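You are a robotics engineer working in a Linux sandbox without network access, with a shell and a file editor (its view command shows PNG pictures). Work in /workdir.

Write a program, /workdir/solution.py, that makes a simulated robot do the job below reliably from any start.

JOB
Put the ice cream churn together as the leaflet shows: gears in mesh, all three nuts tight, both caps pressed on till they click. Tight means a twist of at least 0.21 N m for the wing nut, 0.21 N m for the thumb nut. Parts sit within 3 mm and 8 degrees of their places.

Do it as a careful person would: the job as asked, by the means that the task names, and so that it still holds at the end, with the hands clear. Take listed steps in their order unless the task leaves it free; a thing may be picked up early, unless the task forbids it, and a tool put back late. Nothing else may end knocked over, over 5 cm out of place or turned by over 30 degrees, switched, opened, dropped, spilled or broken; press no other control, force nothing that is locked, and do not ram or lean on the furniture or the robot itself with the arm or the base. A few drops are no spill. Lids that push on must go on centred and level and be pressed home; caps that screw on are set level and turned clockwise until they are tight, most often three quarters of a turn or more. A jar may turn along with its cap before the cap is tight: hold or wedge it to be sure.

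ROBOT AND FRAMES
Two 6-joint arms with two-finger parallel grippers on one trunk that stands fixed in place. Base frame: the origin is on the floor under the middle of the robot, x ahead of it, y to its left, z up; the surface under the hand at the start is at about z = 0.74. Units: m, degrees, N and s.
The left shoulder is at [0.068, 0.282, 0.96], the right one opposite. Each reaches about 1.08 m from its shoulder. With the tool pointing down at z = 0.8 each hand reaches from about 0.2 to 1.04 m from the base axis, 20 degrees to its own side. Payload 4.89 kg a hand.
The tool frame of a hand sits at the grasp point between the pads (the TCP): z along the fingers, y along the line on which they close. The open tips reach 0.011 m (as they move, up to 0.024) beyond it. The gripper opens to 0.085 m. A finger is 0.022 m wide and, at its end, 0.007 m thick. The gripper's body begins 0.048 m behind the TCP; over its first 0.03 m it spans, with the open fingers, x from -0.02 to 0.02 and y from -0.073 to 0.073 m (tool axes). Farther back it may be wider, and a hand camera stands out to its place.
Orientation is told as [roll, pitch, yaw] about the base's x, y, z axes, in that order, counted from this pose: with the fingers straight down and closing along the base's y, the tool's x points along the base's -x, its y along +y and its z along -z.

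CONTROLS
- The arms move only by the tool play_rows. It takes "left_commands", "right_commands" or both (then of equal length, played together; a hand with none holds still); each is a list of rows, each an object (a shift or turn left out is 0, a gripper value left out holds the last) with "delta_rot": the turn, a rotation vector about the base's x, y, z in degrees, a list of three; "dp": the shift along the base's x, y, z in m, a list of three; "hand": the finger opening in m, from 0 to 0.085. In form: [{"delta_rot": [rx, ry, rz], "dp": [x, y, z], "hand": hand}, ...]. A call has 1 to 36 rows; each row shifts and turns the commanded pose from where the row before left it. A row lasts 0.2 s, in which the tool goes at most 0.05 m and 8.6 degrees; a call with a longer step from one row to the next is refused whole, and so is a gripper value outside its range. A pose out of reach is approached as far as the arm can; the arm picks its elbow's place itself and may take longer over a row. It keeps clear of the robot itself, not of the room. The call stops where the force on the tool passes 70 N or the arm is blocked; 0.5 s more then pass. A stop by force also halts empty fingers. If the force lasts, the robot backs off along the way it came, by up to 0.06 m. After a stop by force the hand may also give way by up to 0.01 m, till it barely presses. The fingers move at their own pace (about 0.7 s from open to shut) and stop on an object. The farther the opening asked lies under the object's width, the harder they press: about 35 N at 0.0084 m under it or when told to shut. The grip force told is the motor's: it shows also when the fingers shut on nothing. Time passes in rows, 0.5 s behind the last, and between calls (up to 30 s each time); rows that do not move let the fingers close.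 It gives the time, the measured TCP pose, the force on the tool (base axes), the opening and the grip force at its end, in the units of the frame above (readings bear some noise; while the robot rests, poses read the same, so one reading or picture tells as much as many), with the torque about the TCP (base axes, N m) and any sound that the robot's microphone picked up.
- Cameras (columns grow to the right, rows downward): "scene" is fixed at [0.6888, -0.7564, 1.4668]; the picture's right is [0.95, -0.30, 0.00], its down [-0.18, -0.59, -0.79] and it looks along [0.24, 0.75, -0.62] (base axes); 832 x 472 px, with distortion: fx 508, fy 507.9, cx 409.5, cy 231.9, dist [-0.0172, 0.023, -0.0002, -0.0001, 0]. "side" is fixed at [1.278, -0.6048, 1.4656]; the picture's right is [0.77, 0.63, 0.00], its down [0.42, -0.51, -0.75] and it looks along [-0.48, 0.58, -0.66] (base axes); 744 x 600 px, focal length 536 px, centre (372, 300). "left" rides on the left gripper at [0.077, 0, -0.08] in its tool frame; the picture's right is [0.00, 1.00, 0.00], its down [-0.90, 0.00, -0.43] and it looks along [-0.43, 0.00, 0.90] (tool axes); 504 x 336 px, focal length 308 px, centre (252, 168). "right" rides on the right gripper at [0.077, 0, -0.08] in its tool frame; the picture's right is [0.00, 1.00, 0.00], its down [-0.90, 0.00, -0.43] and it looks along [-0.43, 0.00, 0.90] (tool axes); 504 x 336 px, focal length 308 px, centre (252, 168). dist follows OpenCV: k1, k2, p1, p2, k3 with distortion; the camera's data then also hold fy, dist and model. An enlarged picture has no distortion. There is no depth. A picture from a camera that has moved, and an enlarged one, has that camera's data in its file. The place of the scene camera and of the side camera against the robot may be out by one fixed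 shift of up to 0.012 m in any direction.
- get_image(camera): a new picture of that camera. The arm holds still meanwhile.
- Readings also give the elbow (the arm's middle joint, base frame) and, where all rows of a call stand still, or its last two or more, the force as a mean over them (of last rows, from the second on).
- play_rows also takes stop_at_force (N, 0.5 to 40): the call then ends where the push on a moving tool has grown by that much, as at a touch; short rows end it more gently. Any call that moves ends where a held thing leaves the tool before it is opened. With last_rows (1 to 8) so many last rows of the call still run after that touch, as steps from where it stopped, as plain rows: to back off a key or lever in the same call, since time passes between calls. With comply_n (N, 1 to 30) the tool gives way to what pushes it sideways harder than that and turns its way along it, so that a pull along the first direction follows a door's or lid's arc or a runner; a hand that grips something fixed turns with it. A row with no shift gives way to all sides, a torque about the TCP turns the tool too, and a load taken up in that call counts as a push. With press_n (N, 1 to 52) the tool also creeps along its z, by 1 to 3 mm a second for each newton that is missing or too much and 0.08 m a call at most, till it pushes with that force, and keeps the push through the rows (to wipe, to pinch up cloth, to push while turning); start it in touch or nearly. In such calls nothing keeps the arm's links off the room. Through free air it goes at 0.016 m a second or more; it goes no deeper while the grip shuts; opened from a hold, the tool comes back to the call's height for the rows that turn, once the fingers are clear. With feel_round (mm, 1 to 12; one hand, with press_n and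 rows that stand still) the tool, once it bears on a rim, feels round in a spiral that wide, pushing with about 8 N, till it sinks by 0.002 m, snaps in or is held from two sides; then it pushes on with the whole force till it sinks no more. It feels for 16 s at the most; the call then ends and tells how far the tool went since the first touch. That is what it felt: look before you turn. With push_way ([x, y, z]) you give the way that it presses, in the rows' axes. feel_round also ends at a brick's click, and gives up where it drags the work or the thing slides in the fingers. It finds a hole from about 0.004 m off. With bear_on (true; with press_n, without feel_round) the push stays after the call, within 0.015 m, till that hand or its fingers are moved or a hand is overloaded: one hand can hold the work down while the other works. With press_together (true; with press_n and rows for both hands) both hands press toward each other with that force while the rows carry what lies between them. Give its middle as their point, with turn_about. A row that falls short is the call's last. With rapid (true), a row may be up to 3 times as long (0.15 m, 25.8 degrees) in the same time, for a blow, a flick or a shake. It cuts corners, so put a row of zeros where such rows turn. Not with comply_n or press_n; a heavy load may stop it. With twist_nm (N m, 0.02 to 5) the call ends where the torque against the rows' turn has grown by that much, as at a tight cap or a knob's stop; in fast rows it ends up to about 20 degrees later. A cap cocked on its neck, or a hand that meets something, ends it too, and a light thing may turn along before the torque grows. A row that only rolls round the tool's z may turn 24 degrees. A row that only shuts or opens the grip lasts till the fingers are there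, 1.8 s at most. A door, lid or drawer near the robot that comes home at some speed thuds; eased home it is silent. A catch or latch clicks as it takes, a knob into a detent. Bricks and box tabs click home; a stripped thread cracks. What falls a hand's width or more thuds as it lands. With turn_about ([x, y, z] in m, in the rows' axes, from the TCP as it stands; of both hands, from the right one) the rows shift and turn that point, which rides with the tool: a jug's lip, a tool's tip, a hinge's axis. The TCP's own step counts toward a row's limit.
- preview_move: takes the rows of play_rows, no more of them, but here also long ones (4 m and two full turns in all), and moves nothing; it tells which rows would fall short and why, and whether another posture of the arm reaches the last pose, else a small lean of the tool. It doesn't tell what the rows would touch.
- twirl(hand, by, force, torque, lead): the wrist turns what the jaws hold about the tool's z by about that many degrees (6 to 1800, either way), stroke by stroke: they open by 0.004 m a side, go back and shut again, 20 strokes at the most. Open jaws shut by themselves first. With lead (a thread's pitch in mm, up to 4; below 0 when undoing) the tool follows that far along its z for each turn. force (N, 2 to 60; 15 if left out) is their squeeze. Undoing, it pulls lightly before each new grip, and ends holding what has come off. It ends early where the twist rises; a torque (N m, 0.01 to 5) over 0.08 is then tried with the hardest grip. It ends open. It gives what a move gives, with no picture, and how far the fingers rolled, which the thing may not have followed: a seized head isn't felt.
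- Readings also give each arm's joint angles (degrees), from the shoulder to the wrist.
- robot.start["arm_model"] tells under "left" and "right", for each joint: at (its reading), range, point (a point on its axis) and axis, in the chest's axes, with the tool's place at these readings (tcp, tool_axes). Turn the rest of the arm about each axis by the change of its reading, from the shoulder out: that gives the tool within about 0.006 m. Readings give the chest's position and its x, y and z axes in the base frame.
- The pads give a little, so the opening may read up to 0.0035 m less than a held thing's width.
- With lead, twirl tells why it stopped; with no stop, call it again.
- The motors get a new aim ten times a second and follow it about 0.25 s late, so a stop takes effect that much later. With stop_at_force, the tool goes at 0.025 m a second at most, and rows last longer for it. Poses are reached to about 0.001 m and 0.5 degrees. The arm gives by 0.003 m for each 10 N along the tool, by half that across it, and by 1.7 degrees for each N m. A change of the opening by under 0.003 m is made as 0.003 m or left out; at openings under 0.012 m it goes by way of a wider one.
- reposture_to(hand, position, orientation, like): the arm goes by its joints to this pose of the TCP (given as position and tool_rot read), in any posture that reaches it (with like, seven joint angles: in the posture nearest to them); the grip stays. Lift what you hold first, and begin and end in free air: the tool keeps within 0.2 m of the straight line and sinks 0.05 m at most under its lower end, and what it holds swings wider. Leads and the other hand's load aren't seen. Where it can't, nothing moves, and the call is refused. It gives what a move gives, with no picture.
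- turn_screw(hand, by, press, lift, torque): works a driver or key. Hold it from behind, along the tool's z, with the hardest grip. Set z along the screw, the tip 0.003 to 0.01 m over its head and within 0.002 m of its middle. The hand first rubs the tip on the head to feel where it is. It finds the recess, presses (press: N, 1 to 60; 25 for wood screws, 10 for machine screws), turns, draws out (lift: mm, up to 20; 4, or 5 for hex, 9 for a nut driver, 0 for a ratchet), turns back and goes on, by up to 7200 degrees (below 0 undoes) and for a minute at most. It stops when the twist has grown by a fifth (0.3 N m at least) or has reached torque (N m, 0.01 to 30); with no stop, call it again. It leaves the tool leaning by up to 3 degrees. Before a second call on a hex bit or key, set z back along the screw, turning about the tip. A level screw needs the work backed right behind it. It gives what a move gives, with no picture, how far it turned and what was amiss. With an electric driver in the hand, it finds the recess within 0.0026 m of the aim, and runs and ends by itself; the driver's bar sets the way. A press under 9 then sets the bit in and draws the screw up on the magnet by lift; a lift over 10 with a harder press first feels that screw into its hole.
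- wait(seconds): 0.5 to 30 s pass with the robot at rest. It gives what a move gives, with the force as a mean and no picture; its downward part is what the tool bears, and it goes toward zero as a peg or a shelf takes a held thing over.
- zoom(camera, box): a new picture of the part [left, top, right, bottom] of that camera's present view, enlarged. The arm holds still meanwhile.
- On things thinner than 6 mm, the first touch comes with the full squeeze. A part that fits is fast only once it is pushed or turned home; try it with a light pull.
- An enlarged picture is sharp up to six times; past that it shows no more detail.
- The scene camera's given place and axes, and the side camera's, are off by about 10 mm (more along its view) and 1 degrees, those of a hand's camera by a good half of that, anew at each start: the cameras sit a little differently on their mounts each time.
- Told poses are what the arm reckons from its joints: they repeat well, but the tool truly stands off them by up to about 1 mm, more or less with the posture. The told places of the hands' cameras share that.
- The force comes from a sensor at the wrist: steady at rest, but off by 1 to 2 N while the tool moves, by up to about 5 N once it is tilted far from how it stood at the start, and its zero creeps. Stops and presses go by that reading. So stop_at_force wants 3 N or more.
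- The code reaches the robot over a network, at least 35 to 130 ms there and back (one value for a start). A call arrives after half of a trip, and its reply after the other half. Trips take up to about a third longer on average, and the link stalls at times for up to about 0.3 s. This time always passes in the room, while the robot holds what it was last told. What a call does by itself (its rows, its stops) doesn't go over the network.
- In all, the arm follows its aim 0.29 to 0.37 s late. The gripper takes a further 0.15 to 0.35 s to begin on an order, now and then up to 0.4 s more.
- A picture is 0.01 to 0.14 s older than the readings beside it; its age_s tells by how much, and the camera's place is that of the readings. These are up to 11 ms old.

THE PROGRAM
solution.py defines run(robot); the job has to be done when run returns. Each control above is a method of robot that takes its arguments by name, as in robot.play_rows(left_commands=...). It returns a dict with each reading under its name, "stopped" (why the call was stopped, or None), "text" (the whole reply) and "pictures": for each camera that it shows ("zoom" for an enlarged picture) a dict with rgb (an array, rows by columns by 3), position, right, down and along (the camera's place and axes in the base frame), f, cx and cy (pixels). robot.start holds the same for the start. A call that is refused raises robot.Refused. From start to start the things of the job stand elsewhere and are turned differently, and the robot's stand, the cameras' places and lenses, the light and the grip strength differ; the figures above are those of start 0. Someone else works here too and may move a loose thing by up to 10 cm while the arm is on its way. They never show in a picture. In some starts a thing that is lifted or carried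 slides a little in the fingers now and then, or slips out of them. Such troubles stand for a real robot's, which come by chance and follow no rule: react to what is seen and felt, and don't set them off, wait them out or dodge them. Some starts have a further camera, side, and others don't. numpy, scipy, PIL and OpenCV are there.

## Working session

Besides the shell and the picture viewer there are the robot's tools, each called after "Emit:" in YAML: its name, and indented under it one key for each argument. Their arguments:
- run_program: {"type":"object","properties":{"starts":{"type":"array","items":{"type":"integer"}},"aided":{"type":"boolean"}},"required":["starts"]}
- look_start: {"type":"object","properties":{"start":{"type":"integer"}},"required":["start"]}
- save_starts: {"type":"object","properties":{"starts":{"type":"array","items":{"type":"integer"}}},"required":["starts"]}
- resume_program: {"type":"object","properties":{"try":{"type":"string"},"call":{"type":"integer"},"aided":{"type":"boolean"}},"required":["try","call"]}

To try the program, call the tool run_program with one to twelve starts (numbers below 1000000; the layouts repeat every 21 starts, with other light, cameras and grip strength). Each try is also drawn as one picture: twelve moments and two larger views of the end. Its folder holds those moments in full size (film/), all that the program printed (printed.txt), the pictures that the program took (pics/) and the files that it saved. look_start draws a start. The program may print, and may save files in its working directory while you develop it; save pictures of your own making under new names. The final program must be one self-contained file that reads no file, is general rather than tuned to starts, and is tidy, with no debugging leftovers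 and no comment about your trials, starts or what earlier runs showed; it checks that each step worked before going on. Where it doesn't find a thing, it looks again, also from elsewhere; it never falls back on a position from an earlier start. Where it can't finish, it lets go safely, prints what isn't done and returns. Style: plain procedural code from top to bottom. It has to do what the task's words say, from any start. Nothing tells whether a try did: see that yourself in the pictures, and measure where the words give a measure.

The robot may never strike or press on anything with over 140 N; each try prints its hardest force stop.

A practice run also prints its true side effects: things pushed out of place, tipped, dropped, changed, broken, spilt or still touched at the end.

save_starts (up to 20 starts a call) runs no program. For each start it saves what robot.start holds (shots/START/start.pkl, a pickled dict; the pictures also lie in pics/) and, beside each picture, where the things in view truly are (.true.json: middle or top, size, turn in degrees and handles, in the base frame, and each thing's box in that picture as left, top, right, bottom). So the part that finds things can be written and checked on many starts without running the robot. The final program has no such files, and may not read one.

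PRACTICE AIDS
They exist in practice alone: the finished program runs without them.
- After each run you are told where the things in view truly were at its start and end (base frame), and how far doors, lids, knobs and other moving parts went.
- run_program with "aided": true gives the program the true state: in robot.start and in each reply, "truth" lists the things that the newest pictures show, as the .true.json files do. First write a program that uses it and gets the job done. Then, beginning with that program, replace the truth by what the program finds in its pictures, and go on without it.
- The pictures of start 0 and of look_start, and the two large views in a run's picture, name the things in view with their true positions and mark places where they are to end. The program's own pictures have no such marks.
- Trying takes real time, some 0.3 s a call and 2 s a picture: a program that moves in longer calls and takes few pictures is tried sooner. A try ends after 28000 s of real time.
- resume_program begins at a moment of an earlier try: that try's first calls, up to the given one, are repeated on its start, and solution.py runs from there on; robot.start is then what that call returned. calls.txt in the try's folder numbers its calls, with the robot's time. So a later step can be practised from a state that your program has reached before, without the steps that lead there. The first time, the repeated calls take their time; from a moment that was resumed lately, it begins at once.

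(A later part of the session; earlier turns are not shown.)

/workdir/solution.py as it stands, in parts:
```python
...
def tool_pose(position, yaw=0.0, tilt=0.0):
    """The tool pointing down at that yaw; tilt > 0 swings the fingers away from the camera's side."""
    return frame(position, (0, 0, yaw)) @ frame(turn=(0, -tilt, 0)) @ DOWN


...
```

Emit:
resume_program:
  try: "026_start0"
  call: 333
  aided: true

```text
start 0: the program ran to its end; ended at 804 s after 41 calls; force stops 0; side effects: churn crank is still touched; picture: runs/027_start0/film.png
truly, at the start (base frame, m): churn tub middle [0.899, 0.031, 0.826], turned -92.0 degrees; cream can middle [0.916, 0.267, 0.799], turned -94.0 degrees; dasher middle [0.944, 0.412, 0.84], turned -102.0 degrees; scraper slat middle [0.891, 0.449, 0.793], turned -102.0 degrees; scraper slat middle [0.881, 0.4, 0.793], turned -102.0 degrees; can lid middle [0.751, 0.243, 0.752], turned -78.0 degrees; gear frame middle [0.72, 0.021, 0.761], turned -92.0 degrees; large gear middle [0.938, -0.15, 0.749], turned -91.0 degrees; small gear middle [0.973, -0.256, 0.768], turned -89.0 degrees; crank arm middle [0.857, -0.249, 0.768], turned -84.0 degrees; crank grip middle [0.92, -0.323, 0.758], turned -104.0 degrees; wing nut middle [0.781, 0.344, 0.75], turned -104.0 degrees; wing nut middle [0.791, 0.452, 0.75], turned -74.0 degrees; shaft cap middle [0.909, -0.272, 0.747], turned -94.0 degrees; thumb nut middle [0.726, -0.157, 0.748], turned -100.0 degrees; grip cap middle [0.799, -0.312, 0.747], turned -125.0 degrees
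truly, at the end (base frame, m): churn tub middle [0.716, 0.013, 0.826], turned -89.0 degrees; cream can middle [0.716, 0.013, 0.811], turned -123.0 degrees; dasher middle [0.715, 0.013, 0.842], turned -91.0 degrees; can lid middle [0.715, 0.013, 0.877], turned -154.0 degrees; gear frame middle [0.716, 0.012, 0.911], turned -89.0 degrees; large gear middle [0.715, 0.013, 0.909], turned -88.0 degrees; small gear middle [0.716, -0.039, 0.929], turned -82.0 degrees; crank arm middle [0.686, -0.045, 0.964], turned -168.0 degrees; crank grip middle [0.92, -0.323, 0.758], turned -104.0 degrees; wing nut middle [0.781, 0.344, 0.75], turned -104.0 degrees; wing nut middle [0.791, 0.452, 0.75], turned -74.0 degrees; shaft cap middle [0.909, -0.272, 0.747], turned -94.0 degrees; thumb nut middle [0.716, -0.039, 0.954], turned -54.0 degrees; grip cap middle [0.799, -0.312, 0.747], turned -125.0 degrees
3, -0.1, -44.9] F [-0.7, 0.7, -0.8] T [-0.11, -0.11, 0.03] op 0.0265 34.5 
  base 0.44 [0.5 0.  0. ] yaw 0.0 lean [ 0. -0.]
  #367 play_rows {'stop_at_force': 4} r 638.7 [0.7166, -0.038, 0.9788] [-0.4, 0.4, 12.7] F [-0.6, 0.4, 0.1] T [-0.02, -0.11, 0.05] op 0.0265 34.6 stopped in row 1 (right hand): the force on the tool changed by as much as 
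left thumb nut [ 0.  -0.4  5.3] yaw -0.2 lean [0.2 0.5]
   truth small gear [0.716, -0.038, 0.928] [0.9, 0.957] 0 -77.0
   truth crank arm [0.687, -0.045, 0.964] [0.936, 0.992] 0 -167.0
   truth thumb nut [0.716, -0.038, 0.959] [0.952, 0.967] 0 -43.0
CHECK thumb on call 368 t 638.7
  #369 NEWS twirl ['fingers rolled: 1040.0', 'strokes: 7']
  #369 twirl {'hand': 'right', 'by': 1800, 'force': 20, 'lead': 1.0, 'torque': 0.33} r 703.8 [0.7164, -0.0377, 0.9769] [-0.1, 0.3, -126.9] F [-0.8, 0.3, -0.6] T [-0.05, -0.1, 0.03] op 0.0395 0.0 
 l 703.8 [0.6406, -0.055, 0.9686] [0.4, -64.8, 11.8] F [0.3, -5.3, -3.3] T [0.44, -0.46, 0.64] op 0.0081 35.1 
   truth small gear [0.716, -0.038, 0.928] [0.9, 0.957] 0 -80.0
   truth crank arm [0.687, -0.045, 0.964] [0.936, 0.992] 0 -167.0
   truth thumb nut [0.716, -0.038, 0.956] [0.949, 0.964] 0 0.0
  #371 NEWS twirl ['fingers rolled: 900.0', 'strokes: 6']
  #371 twirl {'hand': 'right', 'by': 1800, 'force': 20, 'lead': 1.0, 'torque': 0.33} r 767.2 [0.7165, -0.0382, 0.9759] [0.5, 0.3, -127.3] F [-0.5, 0.2, -1.1] T [-0.02, -0.07, 0.03] op 0.0408 0.1 
 l 767.2 [0.6406, -0.055, 0.9687] [0.4, -64.9, 11.8] F [0.5, -5.0, -2.9] T [0.41, -0.44, 0.6] op 0.0081 34.5 
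   truth small gear [0.717, -0.038, 0.928] [0.9, 0.957] 0 -81.0
   truth crank arm [0.687, -0.045, 0.964] [0.936, 0.992] 0 -167.0
   truth thumb nut [0.717, -0.038, 0.954] [0.946, 0.961] 0 180.0
  #373 NEWS twirl ['fingers rolled: 234.0', 'strokes: 4', 'stopped: the twist at the wrist rose to the torque asked for']
  #373 twirl {'hand': 'right', 'by': 1800, 'force': 20, 'lead': 1.0, 'torque': 0.33} r 804.3 [0.7166, -0.0384, 0.976] [-0.5, -0.2, 46.1] F [-0.7, 0.5, -1.4] T [-0.07, -0.09, 0.03] op 0.0403 0.1 the twist at the wrist rose to the torque asked for
 l 804.3 [0.6406, -0.055, 0.9686] [0.4, -64.8, 11.8] F [0.0, -4.9, -3.1] T [0.4, -0.44, 0.61] op 0.0081 35.1 the twist at the wrist rose to the torque asked for
   truth small gear [0.716, -0.039, 0.929] [0.9, 0.957] 0 -82.0
   truth crank arm [0.686, -0.045, 0.964] [0.936, 0.992] 0 -168.0
   truth thumb nut [0.716, -0.039, 0.954] [0.946, 0.961] 0 -54.0
CHECK thumb call 374 t 804.3
```

```bash
cd /workdir
for r in 011 012 013 014 015 017; do echo "== $r"; sed -n '/^def run(robot)/,/^STATE=b/p' runs/${r}_start0/solution.py | tail -n +6 | grep -v '^STATE' | cut -c1-250; done
```

```text
== 011
def main():
    wide=survey('right')+survey('left')
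    now['parts']['frame']=spot('frame',wide)[0]; print(show(now['parts']['frame']))
    for h in ('left','right'):
        calibrate(h); print(h,show(now['correction'][h]),show(now['parts']['frame']))
    for v in wide: v['camera']=v['told']@now['correction'][v['hand']]; keep('survey',v['hand'],v)
    for n in ('tub','stand','lid','can','crank','small gear','large gear','shaft cap','grip cap','grip','thumb nut','wing nut 1','wing nut 2'):
        now['parts'][n]=spot(n,wide)[0]; print(n,show(now['parts'][n]))
        if n=='stand':
            S=now['parts'][n]
            now['parts'].update({'dasher':S@frame((0,.029,.015)),'slat 1':S@frame((.025,-.029,.008)),'slat 2':S@frame((-.025,-.029,.008))})
    checkpoint('found')
    h='right'
    goal=grasp_part(h,'frame',[upright(.76,-.5,now['table'][h],y) for y in (0,180)],.02,.02); brief(h,'grasped')
    go(h,shifted(now['aim'][h],(0,0,.02))); brief(h,'lifted')
    keep('held',h,close_up(h,'frame'))
    travel(h,tool_for(h,shifted(goal,(0,0,.015)))); brief(h,'over')
    go(h,tool_for(h,shifted(goal,(0,0,-.003))),stop_at_force=4); brief(h,'down')
    let_go(h); confirm(h,'frame')
    checkpoint('aside')
    h='left'
    goal=upright(.72,.01,now['table'][h],-90)
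    goal=grasp_part(h,'tub',[goal,turned(goal,(0,0,180))],0,0,(0,)); brief(h,'grasped')
    go(h,tool_for(h,goal),step=.01,angle=2,stop_at_force=15); brief(h,'dragged')
    let_go(h); locate(h,'tub')
    checkpoint('tub')
== 012
def main():
    h='left'
    now['parts']['tub']=upright(*now['parts']['tub'][:2,3],now['table'][h],yaw_of(now['parts']['tub'])-180)
    examine(h,'tub'); tub=now['parts']['tub']
    goal=grasp_part(h,'can',equivalents('can',tub@frame((0,0,.012))),.03,.13); brief(h,'grasped')
    go(h,shifted(now['aim'][h],(0,0,.02))); brief(h,'lifted'); regard(h)
    travel(h,tool_for(h,shifted(goal,(0,0,.135)))); regard(h)
    go(h,tool_for(h,shifted(goal,(0,0,.016)))); regard(h); keep('wide',h,picture(h))
    trim(h,tool_for(h,shifted(goal,(0,0,.016)))); brief(h,'over')
    go(h,tool_for(h,shifted(goal,(0,0,-.008))),stop_at_force=4); brief(h,'down'); print(show(pose_of('can'),tub))
    let_go(h); examine(h,'can'); print(show(pose_of('can'),tub))
    checkpoint('can'); can=pose_of('can')
    goal=grasp_part(h,'dasher',equivalents('dasher',upright(*can[:2,3],can[2,3]+.005,yaw_of(tub))),.03,.125); brief(h,'grasped')
    go(h,shifted(now['aim'][h],(0,0,.03)),step=.01); brief(h,'lifted'); regard(h)
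    travel(h,tool_for(h,shifted(goal,(0,0,.135)))); regard(h); keep('wide',h,picture(h))
    checkpoint('dasher held')
    r='right'
    for yaw in (60,):
        P=tool_pose((0.70,-0.16,0.93),90,60)
        if reachable(r,P):
            go(r,shifted(P,(0,-.1,.1)),P); keep('side',r,picture(r)); keep('side',r,picture(r,apply(pose_of('dasher'),[[0,0,0],[0,0,.03]]),.03))

== 013
def insert(h,goal,depth,over=.004,force=4):
    n=now['held'][h][0]
    travel(h,tool_for(h,shifted(goal,(0,0,depth+over)))); regard(h)
    trim(h,tool_for(h,shifted(goal,(0,0,depth+over)))); keep('wide',h,picture(h))
    go(h,tool_for(h,shifted(goal,(0,0,-.02))),stop_at_force=force); print('left',n,show(pose_of(n),goal))
def main():
    h='left'; can=pose_of('can'); tub=pose_of('tub'); can=upright(*can[:3,3],yaw_of(tub))
    goal=min(equivalents('dasher',can@frame((0,0,.005))),key=lambda g:np.linalg.norm(turn_between(g,pose_of('dasher'))))
    insert(h,goal,.02); let_go(h)
    examine(h,'dasher',loose=(.001,.001,.001,3,3,3)); print(show(pose_of('dasher'),tub))
    checkpoint('dasher')
    D=pose_of('dasher')
    goal=D@frame((.032,0,.03))
    goal=grasp_part(h,'slat 1',equivalents('slat 1',goal),.03,.055); brief(h,'grasped')
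    go(h,shifted(now['aim'][h],(0,0,.03)),step=.01); brief(h,'lifted'); regard(h)
    checkpoint('slat held')
    travel(h,tool_for(h,goal@frame((0,0,.055)))); regard(h)
    trim(h,tool_for(h,goal@frame((0,0,.055)))); keep('wide',h,picture(h)); keep('wide',h,picture(h,apply(D,[[.032,0,.08]]),.02))
    go(h,tool_for(h,goal@frame((0,0,-.035))),stop_at_force=4);print('left',show(pose_of('slat 1'),D))
    keep('wide',h,picture(h))

== 014
def insert(h,goal,depth,over=.004,force=4,past=.004):
    n=now['held'][h][0]
    travel(h,tool_for(h,shifted(goal,(0,0,depth+over)))); regard(h)
    trim(h,tool_for(h,shifted(goal,(0,0,depth+over)))); keep('wide',h,picture(h))
    go(h,tool_for(h,shifted(goal,(0,0,-past))),stop_at_force=force); print('left',n,show(pose_of(n),goal))
def take(h,n,goal,lift,depth):
    goal=grasp_part(h,n,equivalents(n,goal),lift,depth); brief(h,'grasped')
    go(h,shifted(now['aim'][h],(0,0,lift)),step=.01); brief(h,'lifted'); regard(h); return goal
def main():
    h='left'; tub=pose_of('tub'); D=pose_of('dasher')
    goal=min(equivalents('slat 1',D@frame((.032,0,.0125))),key=lambda g:np.linalg.norm(turn_between(g,pose_of('slat 1'))))
    insert(h,goal,.067); let_go(h)
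    examine(h,'dasher',loose=(.001,.001,.001,3,3,3)); D=pose_of('dasher'); print(show(D,tub))
    goal=take(h,'slat 2',D@frame((-.032,0,.0125)),.03,.07); insert(h,goal,.067); let_go(h)
    examine(h,'dasher',loose=(.001,.001,.001,3,3,3)); D=pose_of('dasher'); print(show(D,tub))
    checkpoint('slats')
    goal=take(h,'lid',D@frame((0,0,.107)),.02,.07); insert(h,goal,.064,past=.008); print(show(pose_of('lid'),tub)); let_go(h)
    examine(h,'lid'); print(show(pose_of('lid'),tub))
    checkpoint('lid')
    h='right'
    examine(h,'tub'); tub=pose_of('tub')
    goal=take(h,'frame',tub@frame((0,0,.150)),.02,.04); insert(h,goal,.038); print(show(pose_of('frame'),tub)); 
    checkpoint('frame down')
    let_go(h); examine(h,'frame'); print(show(pose_of('frame'),tub))
    checkpoint('frame')

== 015
def insert(h,goal,depth,over=.004,force=4,past=.004):
    n=now['held'][h][0]
    travel(h,tool_for(h,shifted(goal,(0,0,depth+over))))
    trim(h,tool_for(h,shifted(goal,(0,0,depth+over)))); keep('wide',h,close_up(h,n,.015))
    go(h,tool_for(h,shifted(goal,(0,0,-past))),stop_at_force=force); print('left',n,show(pose_of(n),goal))
def take(h,n,goal,lift,depth,**k):
    goal=grasp_part(h,n,equivalents(n,goal),lift,depth,**k); brief(h,'grasped')
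    name,hold=now['held'][h]; v=close_up(h,n,.006)
    p,s=refine([v],shape_of(n),pose_of(n),(.001,.001,0,0,0,2*bool(KINDS[kind_of(n)][1]))); print('  base',round(s,2),show(p,pose_of(n))); keep('base',h,v,name=n,pose=p)
    now['held'][h]=(n,inverse(now['tool'][h])@p)
    go(h,shifted(now['aim'][h],(0,0,lift)),step=.01); return goal
def sight(h,n,local,radius=.012,turns=(-100,0,100)):
    P=apply(pose_of(n),np.array(local)*MM); V=[]
    for t in turns:
        T=tool_pose(P+(0,0,.05),arm_heading(h,tool_pose(P))+t)
        travel(h,raised(h,T,0),.085); V.append(screened(picture(h,[P],radius),n))
    p,_=search(V,shape_of(n),pose_of(n),.002); p,s=refine(V,shape_of(n),p,(.002,.002,.001,0,0,0)); print('  sight',n,round(s,2),show(p,pose_of(n)))
    for v in V: keep('sight',h,v,name=n,pose=p)
    now['parts'][n]=p
def main():
    h='left'; tub=pose_of('tub'); now['parts']['frame']=tub@frame((0,0,.15))
    sight(h,'tub',(-110,0,167)); tub=pose_of('tub')
    goal=take(h,'wing nut 1',tub@frame((-.110,0,.160)),.02,.015,tilts=(0,))
    checkpoint('nut held')
    insert(h,goal,.012)
    checkpoint('nut on')
    keep('wide',h,close_up(h,'wing nut 1',.01))
    for k in range(3):
        T=now['aim'][h]
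        play(h,[turned(T,(0,0,-15*i)) for i in range(1,5)],press_n=4,twist_nm=.25); print('   ',show(pose_of('wing nut 1'),tub))
    keep('wide',h,close_up(h,'wing nut 1',.01))

== 017
def insert(h,goal,depth,over=.004,force=4,past=.004):
    n=now['held'][h][0]
    travel(h,tool_for(h,shifted(goal,(0,0,depth+over))))
    trim(h,tool_for(h,shifted(goal,(0,0,depth+over)))); keep('wide',h,close_up(h,n,.015))
    go(h,tool_for(h,shifted(goal,(0,0,-past))),stop_at_force=force); print('left',n,show(pose_of(n),goal))
def take(h,n,goal,lift,depth,**k):
    goal=grasp_part(h,n,equivalents(n,goal),lift,depth,**k); brief(h,'grasped')
    name,hold=now['held'][h]; v=close_up(h,n,.006)
    p,s=refine([v],shape_of(n),pose_of(n),(.001,.001,0,0,0,2*bool(KINDS[kind_of(n)][1]))); print('  base',round(s,2),show(p,pose_of(n))); keep('base',h,v,name=n,pose=p)
    now['held'][h]=(n,inverse(now['tool'][h])@p)
    go(h,shifted(now['aim'][h],(0,0,lift)),step=.01); return goal
def sight(h,n,local,radius=.012,turns=(-100,0,100)):
    P=apply(pose_of(n),np.array(local)*MM); V=[]
    for t in turns:
        T=tool_pose(P+(0,0,.05),arm_heading(h,tool_pose(P))+t)
        travel(h,raised(h,T,0),.085); V.append(screened(picture(h,[P],radius),n))
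    p,_=search(V,shape_of(n),pose_of(n),.002); p,s=refine(V,shape_of(n),p,(.002,.002,.001,0,0,0)); print('  sight',n,round(s,2),show(p,pose_of(n)))
    for v in V: keep('sight',h,v,name=n,pose=p)
    now['parts'][n]=p
def main():
    h='left'; tub=pose_of('tub'); n='wing nut 1'
    nut=pose_of(n); nut=upright(*nut[:3,3],yaw_of(nut)); z0=nut[2,3]; done=0
    def at(a,d): return tool_for(h,shifted(turned(nut,(0,0,a)),(0,0,-d/360*.00125)))
    for k in range(16):
        set_jaws(h,.042)
        play(h,[at(a,done) for a in np.arange(1,10)*20]); trim(h,at(180,done)); set_jaws(h,0)
        st=15 if k<8 else 4
        s=play(h,[at(180-a,done+a) for a in np.arange(1,180/st+1)*st],twist_nm=.16); done+=180; print('   z',show(pose_of(n),tub))
        if s: break
    checkpoint('seated')
    for k in range(25):
        play(h,[turned(now['aim'][h],(0,0,-2))]*3); brief(h,'step')
        if abs(now['torque'][h][2])>.45: break
    keep('wide',h,close_up(h,n,.01))
```

```bash
cd /workdir && for r in 012 013 014; do echo "== $r"; grep -v -E "^  settle (tub|stand)" runs/${r}_start0/printed.txt | cut -c1-210 | tail -22; done; cat t6.py
```

```text
== 012
  settle can 0.95 [916.7 268.2 739.1] yaw 0.0 lean [0. 0.] moved [ 0.4  0.5 -0.2]
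  settle can 0.94 [916.3 267.4 739.4] yaw 0.0 lean [0. 0.] moved [-0.4 -0.8  0.3]
grasped l 196.0 [0.9158, 0.2203, 0.8619] [0.1, 0.4, -0.2] F [-0.6, -0.4, -0.2] T [0.04, 0.01, 0.02] op 0.0052 32.6 
lifted l 196.9 [0.9157, 0.2205, 0.8817] [-0.1, 0.4, -0.2] F [0.3, -0.5, -2.5] T [-0.02, 0.04, -0.01] op 0.0052 32.7 
  regard can 0.86 [ 0.66 -1.66 -0.  ] [ 0.06  0.07 -0.06]
  regard can 0.94 [-0.05 -0.11 -0.11] [ 0.07 -0.02  0.01]
  regard can 0.97 [ 0.17 -0.03 -0.06] [ 0.    0.02 -0.01]
over l 205.7 [0.6951, -0.025, 0.8895] [-0.1, 0.2, -29.5] F [0.8, -0.4, -2.0] T [-0.01, 0.15, -0.01] op 0.0052 33.3 
  #108 play_rows {'stop_at_force': 4} l 207.3 [0.6947, -0.0249, 0.8741] [0.0, 0.2, -29.5] F [-0.1, -0.6, -1.6] T [0.03, 0.01, -0.02] op 0.0052 33.5 stopped in row 1 (left hand): the force on the tool changed by
down l 207.3 [0.6947, -0.0249, 0.8741] [0.0, 0.2, -29.5] F [-0.1, -0.6, -1.6] T [0.03, 0.01, -0.02] op 0.0052 33.5 stopped in row 1 (left hand): the force on the tool changed by as much as w
[-0.4 -0.1 12.6] yaw 60.2 lean [ 0.  -0.3]
  settle can 0.97 [716.3  13.7 751.6] yaw -29.2 lean [-0.3 -0. ] moved [-0.3 -0.5  0.1]
[ 0.2 -0.5 12.7] yaw 60.2 lean [ 0.  -0.3]
CHECK can call 116 t 221.1
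  settle dasher 0.96 [944.4 412.6 754.5] yaw -101.9 lean [0. 0.] moved [ 0.9 -0.6  0.2]
  settle dasher 0.96 [944.4 413.  754.3] yaw -101.9 lean [0. 0.] moved [-0.   0.5 -0.2]
grasped l 237.0 [0.9451, 0.4131, 0.89] [-0.1, 0.4, -12.0] F [0.4, -0.3, -0.2] T [0.04, 0.06, -0.02] op 0.0099 34.7 
lifted l 238.6 [0.945, 0.4131, 0.9198] [-0.1, 0.4, -12.0] F [0.7, -0.2, -1.1] T [0.03, 0.1, -0.02] op 0.0099 34.6 
  regard dasher 0.95 [-0.31 -0.03  0.11] [ 0.1   0.07 -0.01]
  regard dasher 0.97 [-0.02  0.17 -0.01] [-0.05  0.07  0.03]
CHECK dasher held call 131 t 243.3
== 013
  regard dasher 0.97 [-0.08  0.06  0.02] [ 0.01 -0.   -0.04]
  #138 play_rows {'stop_at_force': 4} l 250.4 [0.716, 0.0136, 0.8919] [0.0, 0.5, 0.6] F [0.8, -0.2, 0.2] T [0.06, 0.05, -0.02] op 0.0099 34.9 stopped in row 2 (left hand): the force on the tool changed by as mu
left dasher [ 0.  -1.1 -0.6] yaw 0.1 lean [-0.2  0. ]
  settle dasher 0.96 [715.2  13.4 756.6] yaw -89.3 lean [-0.  0.] moved [-0.  -0.3  0.6]
[ 0.5 -1.6 17.6] yaw 0.1 lean [-0. -0.]
CHECK dasher call 146 t 265.9
  settle slat 1 0.63 [880.4 401.2 747.2] yaw -102.2 lean [0. 0.] moved [-1.3  0.6 -0.1]
  settle slat 1 0.71 [880.6 400.4 747.4] yaw -102.4 lean [0. 0.] moved [ 0.3 -0.9  0.2]
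grasped l 281.3 [0.8796, 0.3977, 0.8454] [-0.3, 0.1, 78.0] F [0.0, -0.4, 0.0] T [0.06, 0.0, -0.01] op 0.006 33.3 
lifted l 282.8 [0.8794, 0.3977, 0.8752] [-0.3, 0.1, 78.0] F [-0.1, -0.8, -0.6] T [0.09, -0.01, -0.03] op 0.006 33.2 
  regard slat 1 0.80 [ 0.08 -0.03 -0.02] [ 0.07 -0.02  0.04]
CHECK slat held call 158 t 282.8
  regard slat 1 0.86 [-0.33  0.01 -0.07] [ 0.04 -0.06  0.01]
  #166 play_rows {'stop_at_force': 4} l 296.9 [0.7157, -0.0159, 0.8672] [0.0, 0.2, -88.6] F [0.2, -0.6, 0.5] T [0.06, 0.01, -0.03] op 0.006 33.4 stopped in row 3 (left hand): the force on the tool changed by as
left [32.3  0.1 12.6] yaw -179.7 lean [0.2 0. ]
== 014
lifted l 366.0 [0.7515, 0.2442, 0.7938] [-0.2, -0.2, -0.2] F [0.2, -0.3, -1.1] T [0.04, 0.05, -0.03] op 0.0281 34.5 
  regard lid 0.73 [-0.21  0.09 -0.05] [ 0.15 -0.09 -0.  ]
  regard lid 0.78 [ 0.43 -0.46 -0.22] [-0.02 -0.13  0.  ]
  #216 play_rows {'stop_at_force': 4} l 377.1 [0.716, 0.0137, 0.8992] [0.0, -0.3, -76.4] F [0.3, 0.0, -4.3] T [0.02, -0.07, -0.01] op 0.0281 34.6 stopped in row 2 (left hand): the force on the tool changed by a
left lid [0.1 0.4 0.8] yaw 0.1 lean [-0.1 -0.2]
[  0.6  -1.1 125.6] yaw 13.2 lean [ 0.  -0.3]
  settle lid 0.90 [715.7  13.5 865.1] yaw -76.2 lean [-0.3 -0. ] moved [0.1 0.2 0.5]
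[  0.5  -1.  126.1] yaw 13.2 lean [ 0.  -0.3]
CHECK lid call 224 t 389.4
  settle frame 0.84 [ 759.2 -499.2  739.3] yaw -179.9 lean [0.  0.2] moved [0.6 0.4 0.5]
  settle frame 0.74 [ 758.3 -499.3  739.1] yaw 180.0 lean [0.  0.2] moved [-0.9 -0.1 -0.2]
grasped r 423.0 [0.7585, -0.4992, 0.7635] [0.2, 0.0, -0.1] F [-0.8, 0.7, -0.4] T [-0.08, -0.33, 0.07] op 0.04 34.7 
lifted r 424.3 [0.7586, -0.4992, 0.7832] [0.3, 0.1, -0.1] F [-0.8, 0.3, -3.4] T [-0.05, -0.14, 0.02] op 0.04 34.6 
  regard frame 0.70 [-0.63 -0.04 -0.36] [-0.12 -0.96  0.06]
  regard frame 0.82 [-0.13  0.38 -0.19] [ 0.07 -0.46  0.01]
  #248 play_rows {'stop_at_force': 4} r 435.6 [0.7173, 0.0124, 0.9237] [0.1, 1.4, 90.5] F [-0.9, 0.4, -1.9] T [-0.05, -0.12, 0.04] op 0.04 34.7 stopped in row 2 (right hand): the force on the tool changed by as
left frame [ 0.5  1.1 10.9] yaw -0.0 lean [ 0.  -0.2]
[  0.5   1.1 160.9] yaw -0.0 lean [ 0.  -0.2]
CHECK frame down call 248 t 435.6
  settle frame 0.35 [710.5  14.  899.9] yaw -89.5 lean [-0.2 -0. ] moved [-6.6  1.3  0.1]
[ -0.9  -5.4 161. ] yaw -0.0 lean [ 0.  -0.2]
CHECK frame call 256 t 450.2
from dev import *
from summ3 import things
now.update(held={},table={'left':.74,'right':.74},tool={},correction={'left':np.eye(4),'right':np.eye(4)})
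def setup(s):
    now['parts']={}
    for k,P in true_parts(list(things(s).values()) if isinstance(things(s),dict) else things(s)):
        if k not in KINDS: continue
        n=k
        if k in ('slat','wing nut'): n=k+(' 2' if k+' 1' in now['parts'] else ' 1')
        now['parts'][n]=P
SEQ=[('can','left',(0,0,12,0),.03,.13),('dasher','left',(0,0,17,0),.03,.125),('slat 1','left',(32,0,16,0),.03,.085),('slat 2','left',(-32,0,16,0),.03,.085),('lid','left',(0,0,124,0),.03,.07),('frame','right',(0,0,150,0),.03,.045),
 ('wing nut 1','left',(110,0,160,0),.03,.02),('wing nut 2','left',(-110,0,160,0),.03,.02),('large gear','right',(0,0,160,0),.03,.035),('small gear','right',(50,0,160,11.25),.03,.04),('crank','right',(50,0,196.3,-78.75),.03,.03),('shaft cap','right',(0,0,178.4,0),.03,.02),('thumb nut','right',(50,0,206.3,0),.03,.02),('grip','right',(62.9,-64.7,205.3,0),.03,.055),('grip cap','right',(62.9,-64.7,243,0),.03,.02)]
if __name__=='__main__':
  for s in map(int,sys.argv[1:]):
    setup(s); t=time.time(); tub=upright(.72,0.01,.74,-90); now['parts']['tub']=tub; now['parts']['frame']=upright(.74,-.5,.74,0); out=[]
    for n,h,(x,y,z,yaw),lift,depth in SEQ:
        if n not in now['parts']: out.append(n+' ?'); continue
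        G=tub@upright(x*MM,y*MM,z*MM,yaw); b=plan_grasp(h,n,equivalents(n,G),lift,depth,(0,8,16,24,32,40,48))
        if b: out.append(f'{n}:{b[0]:.1f}/{np.degrees(np.arccos(-b[1][2,2])):.0f}') if b[0]>.5 else None
        else: out.append(n+':NONE')
        now['parts'][n]=G
    print(s,f'{time.time()-t:.0f}s',' '.join(out))
```

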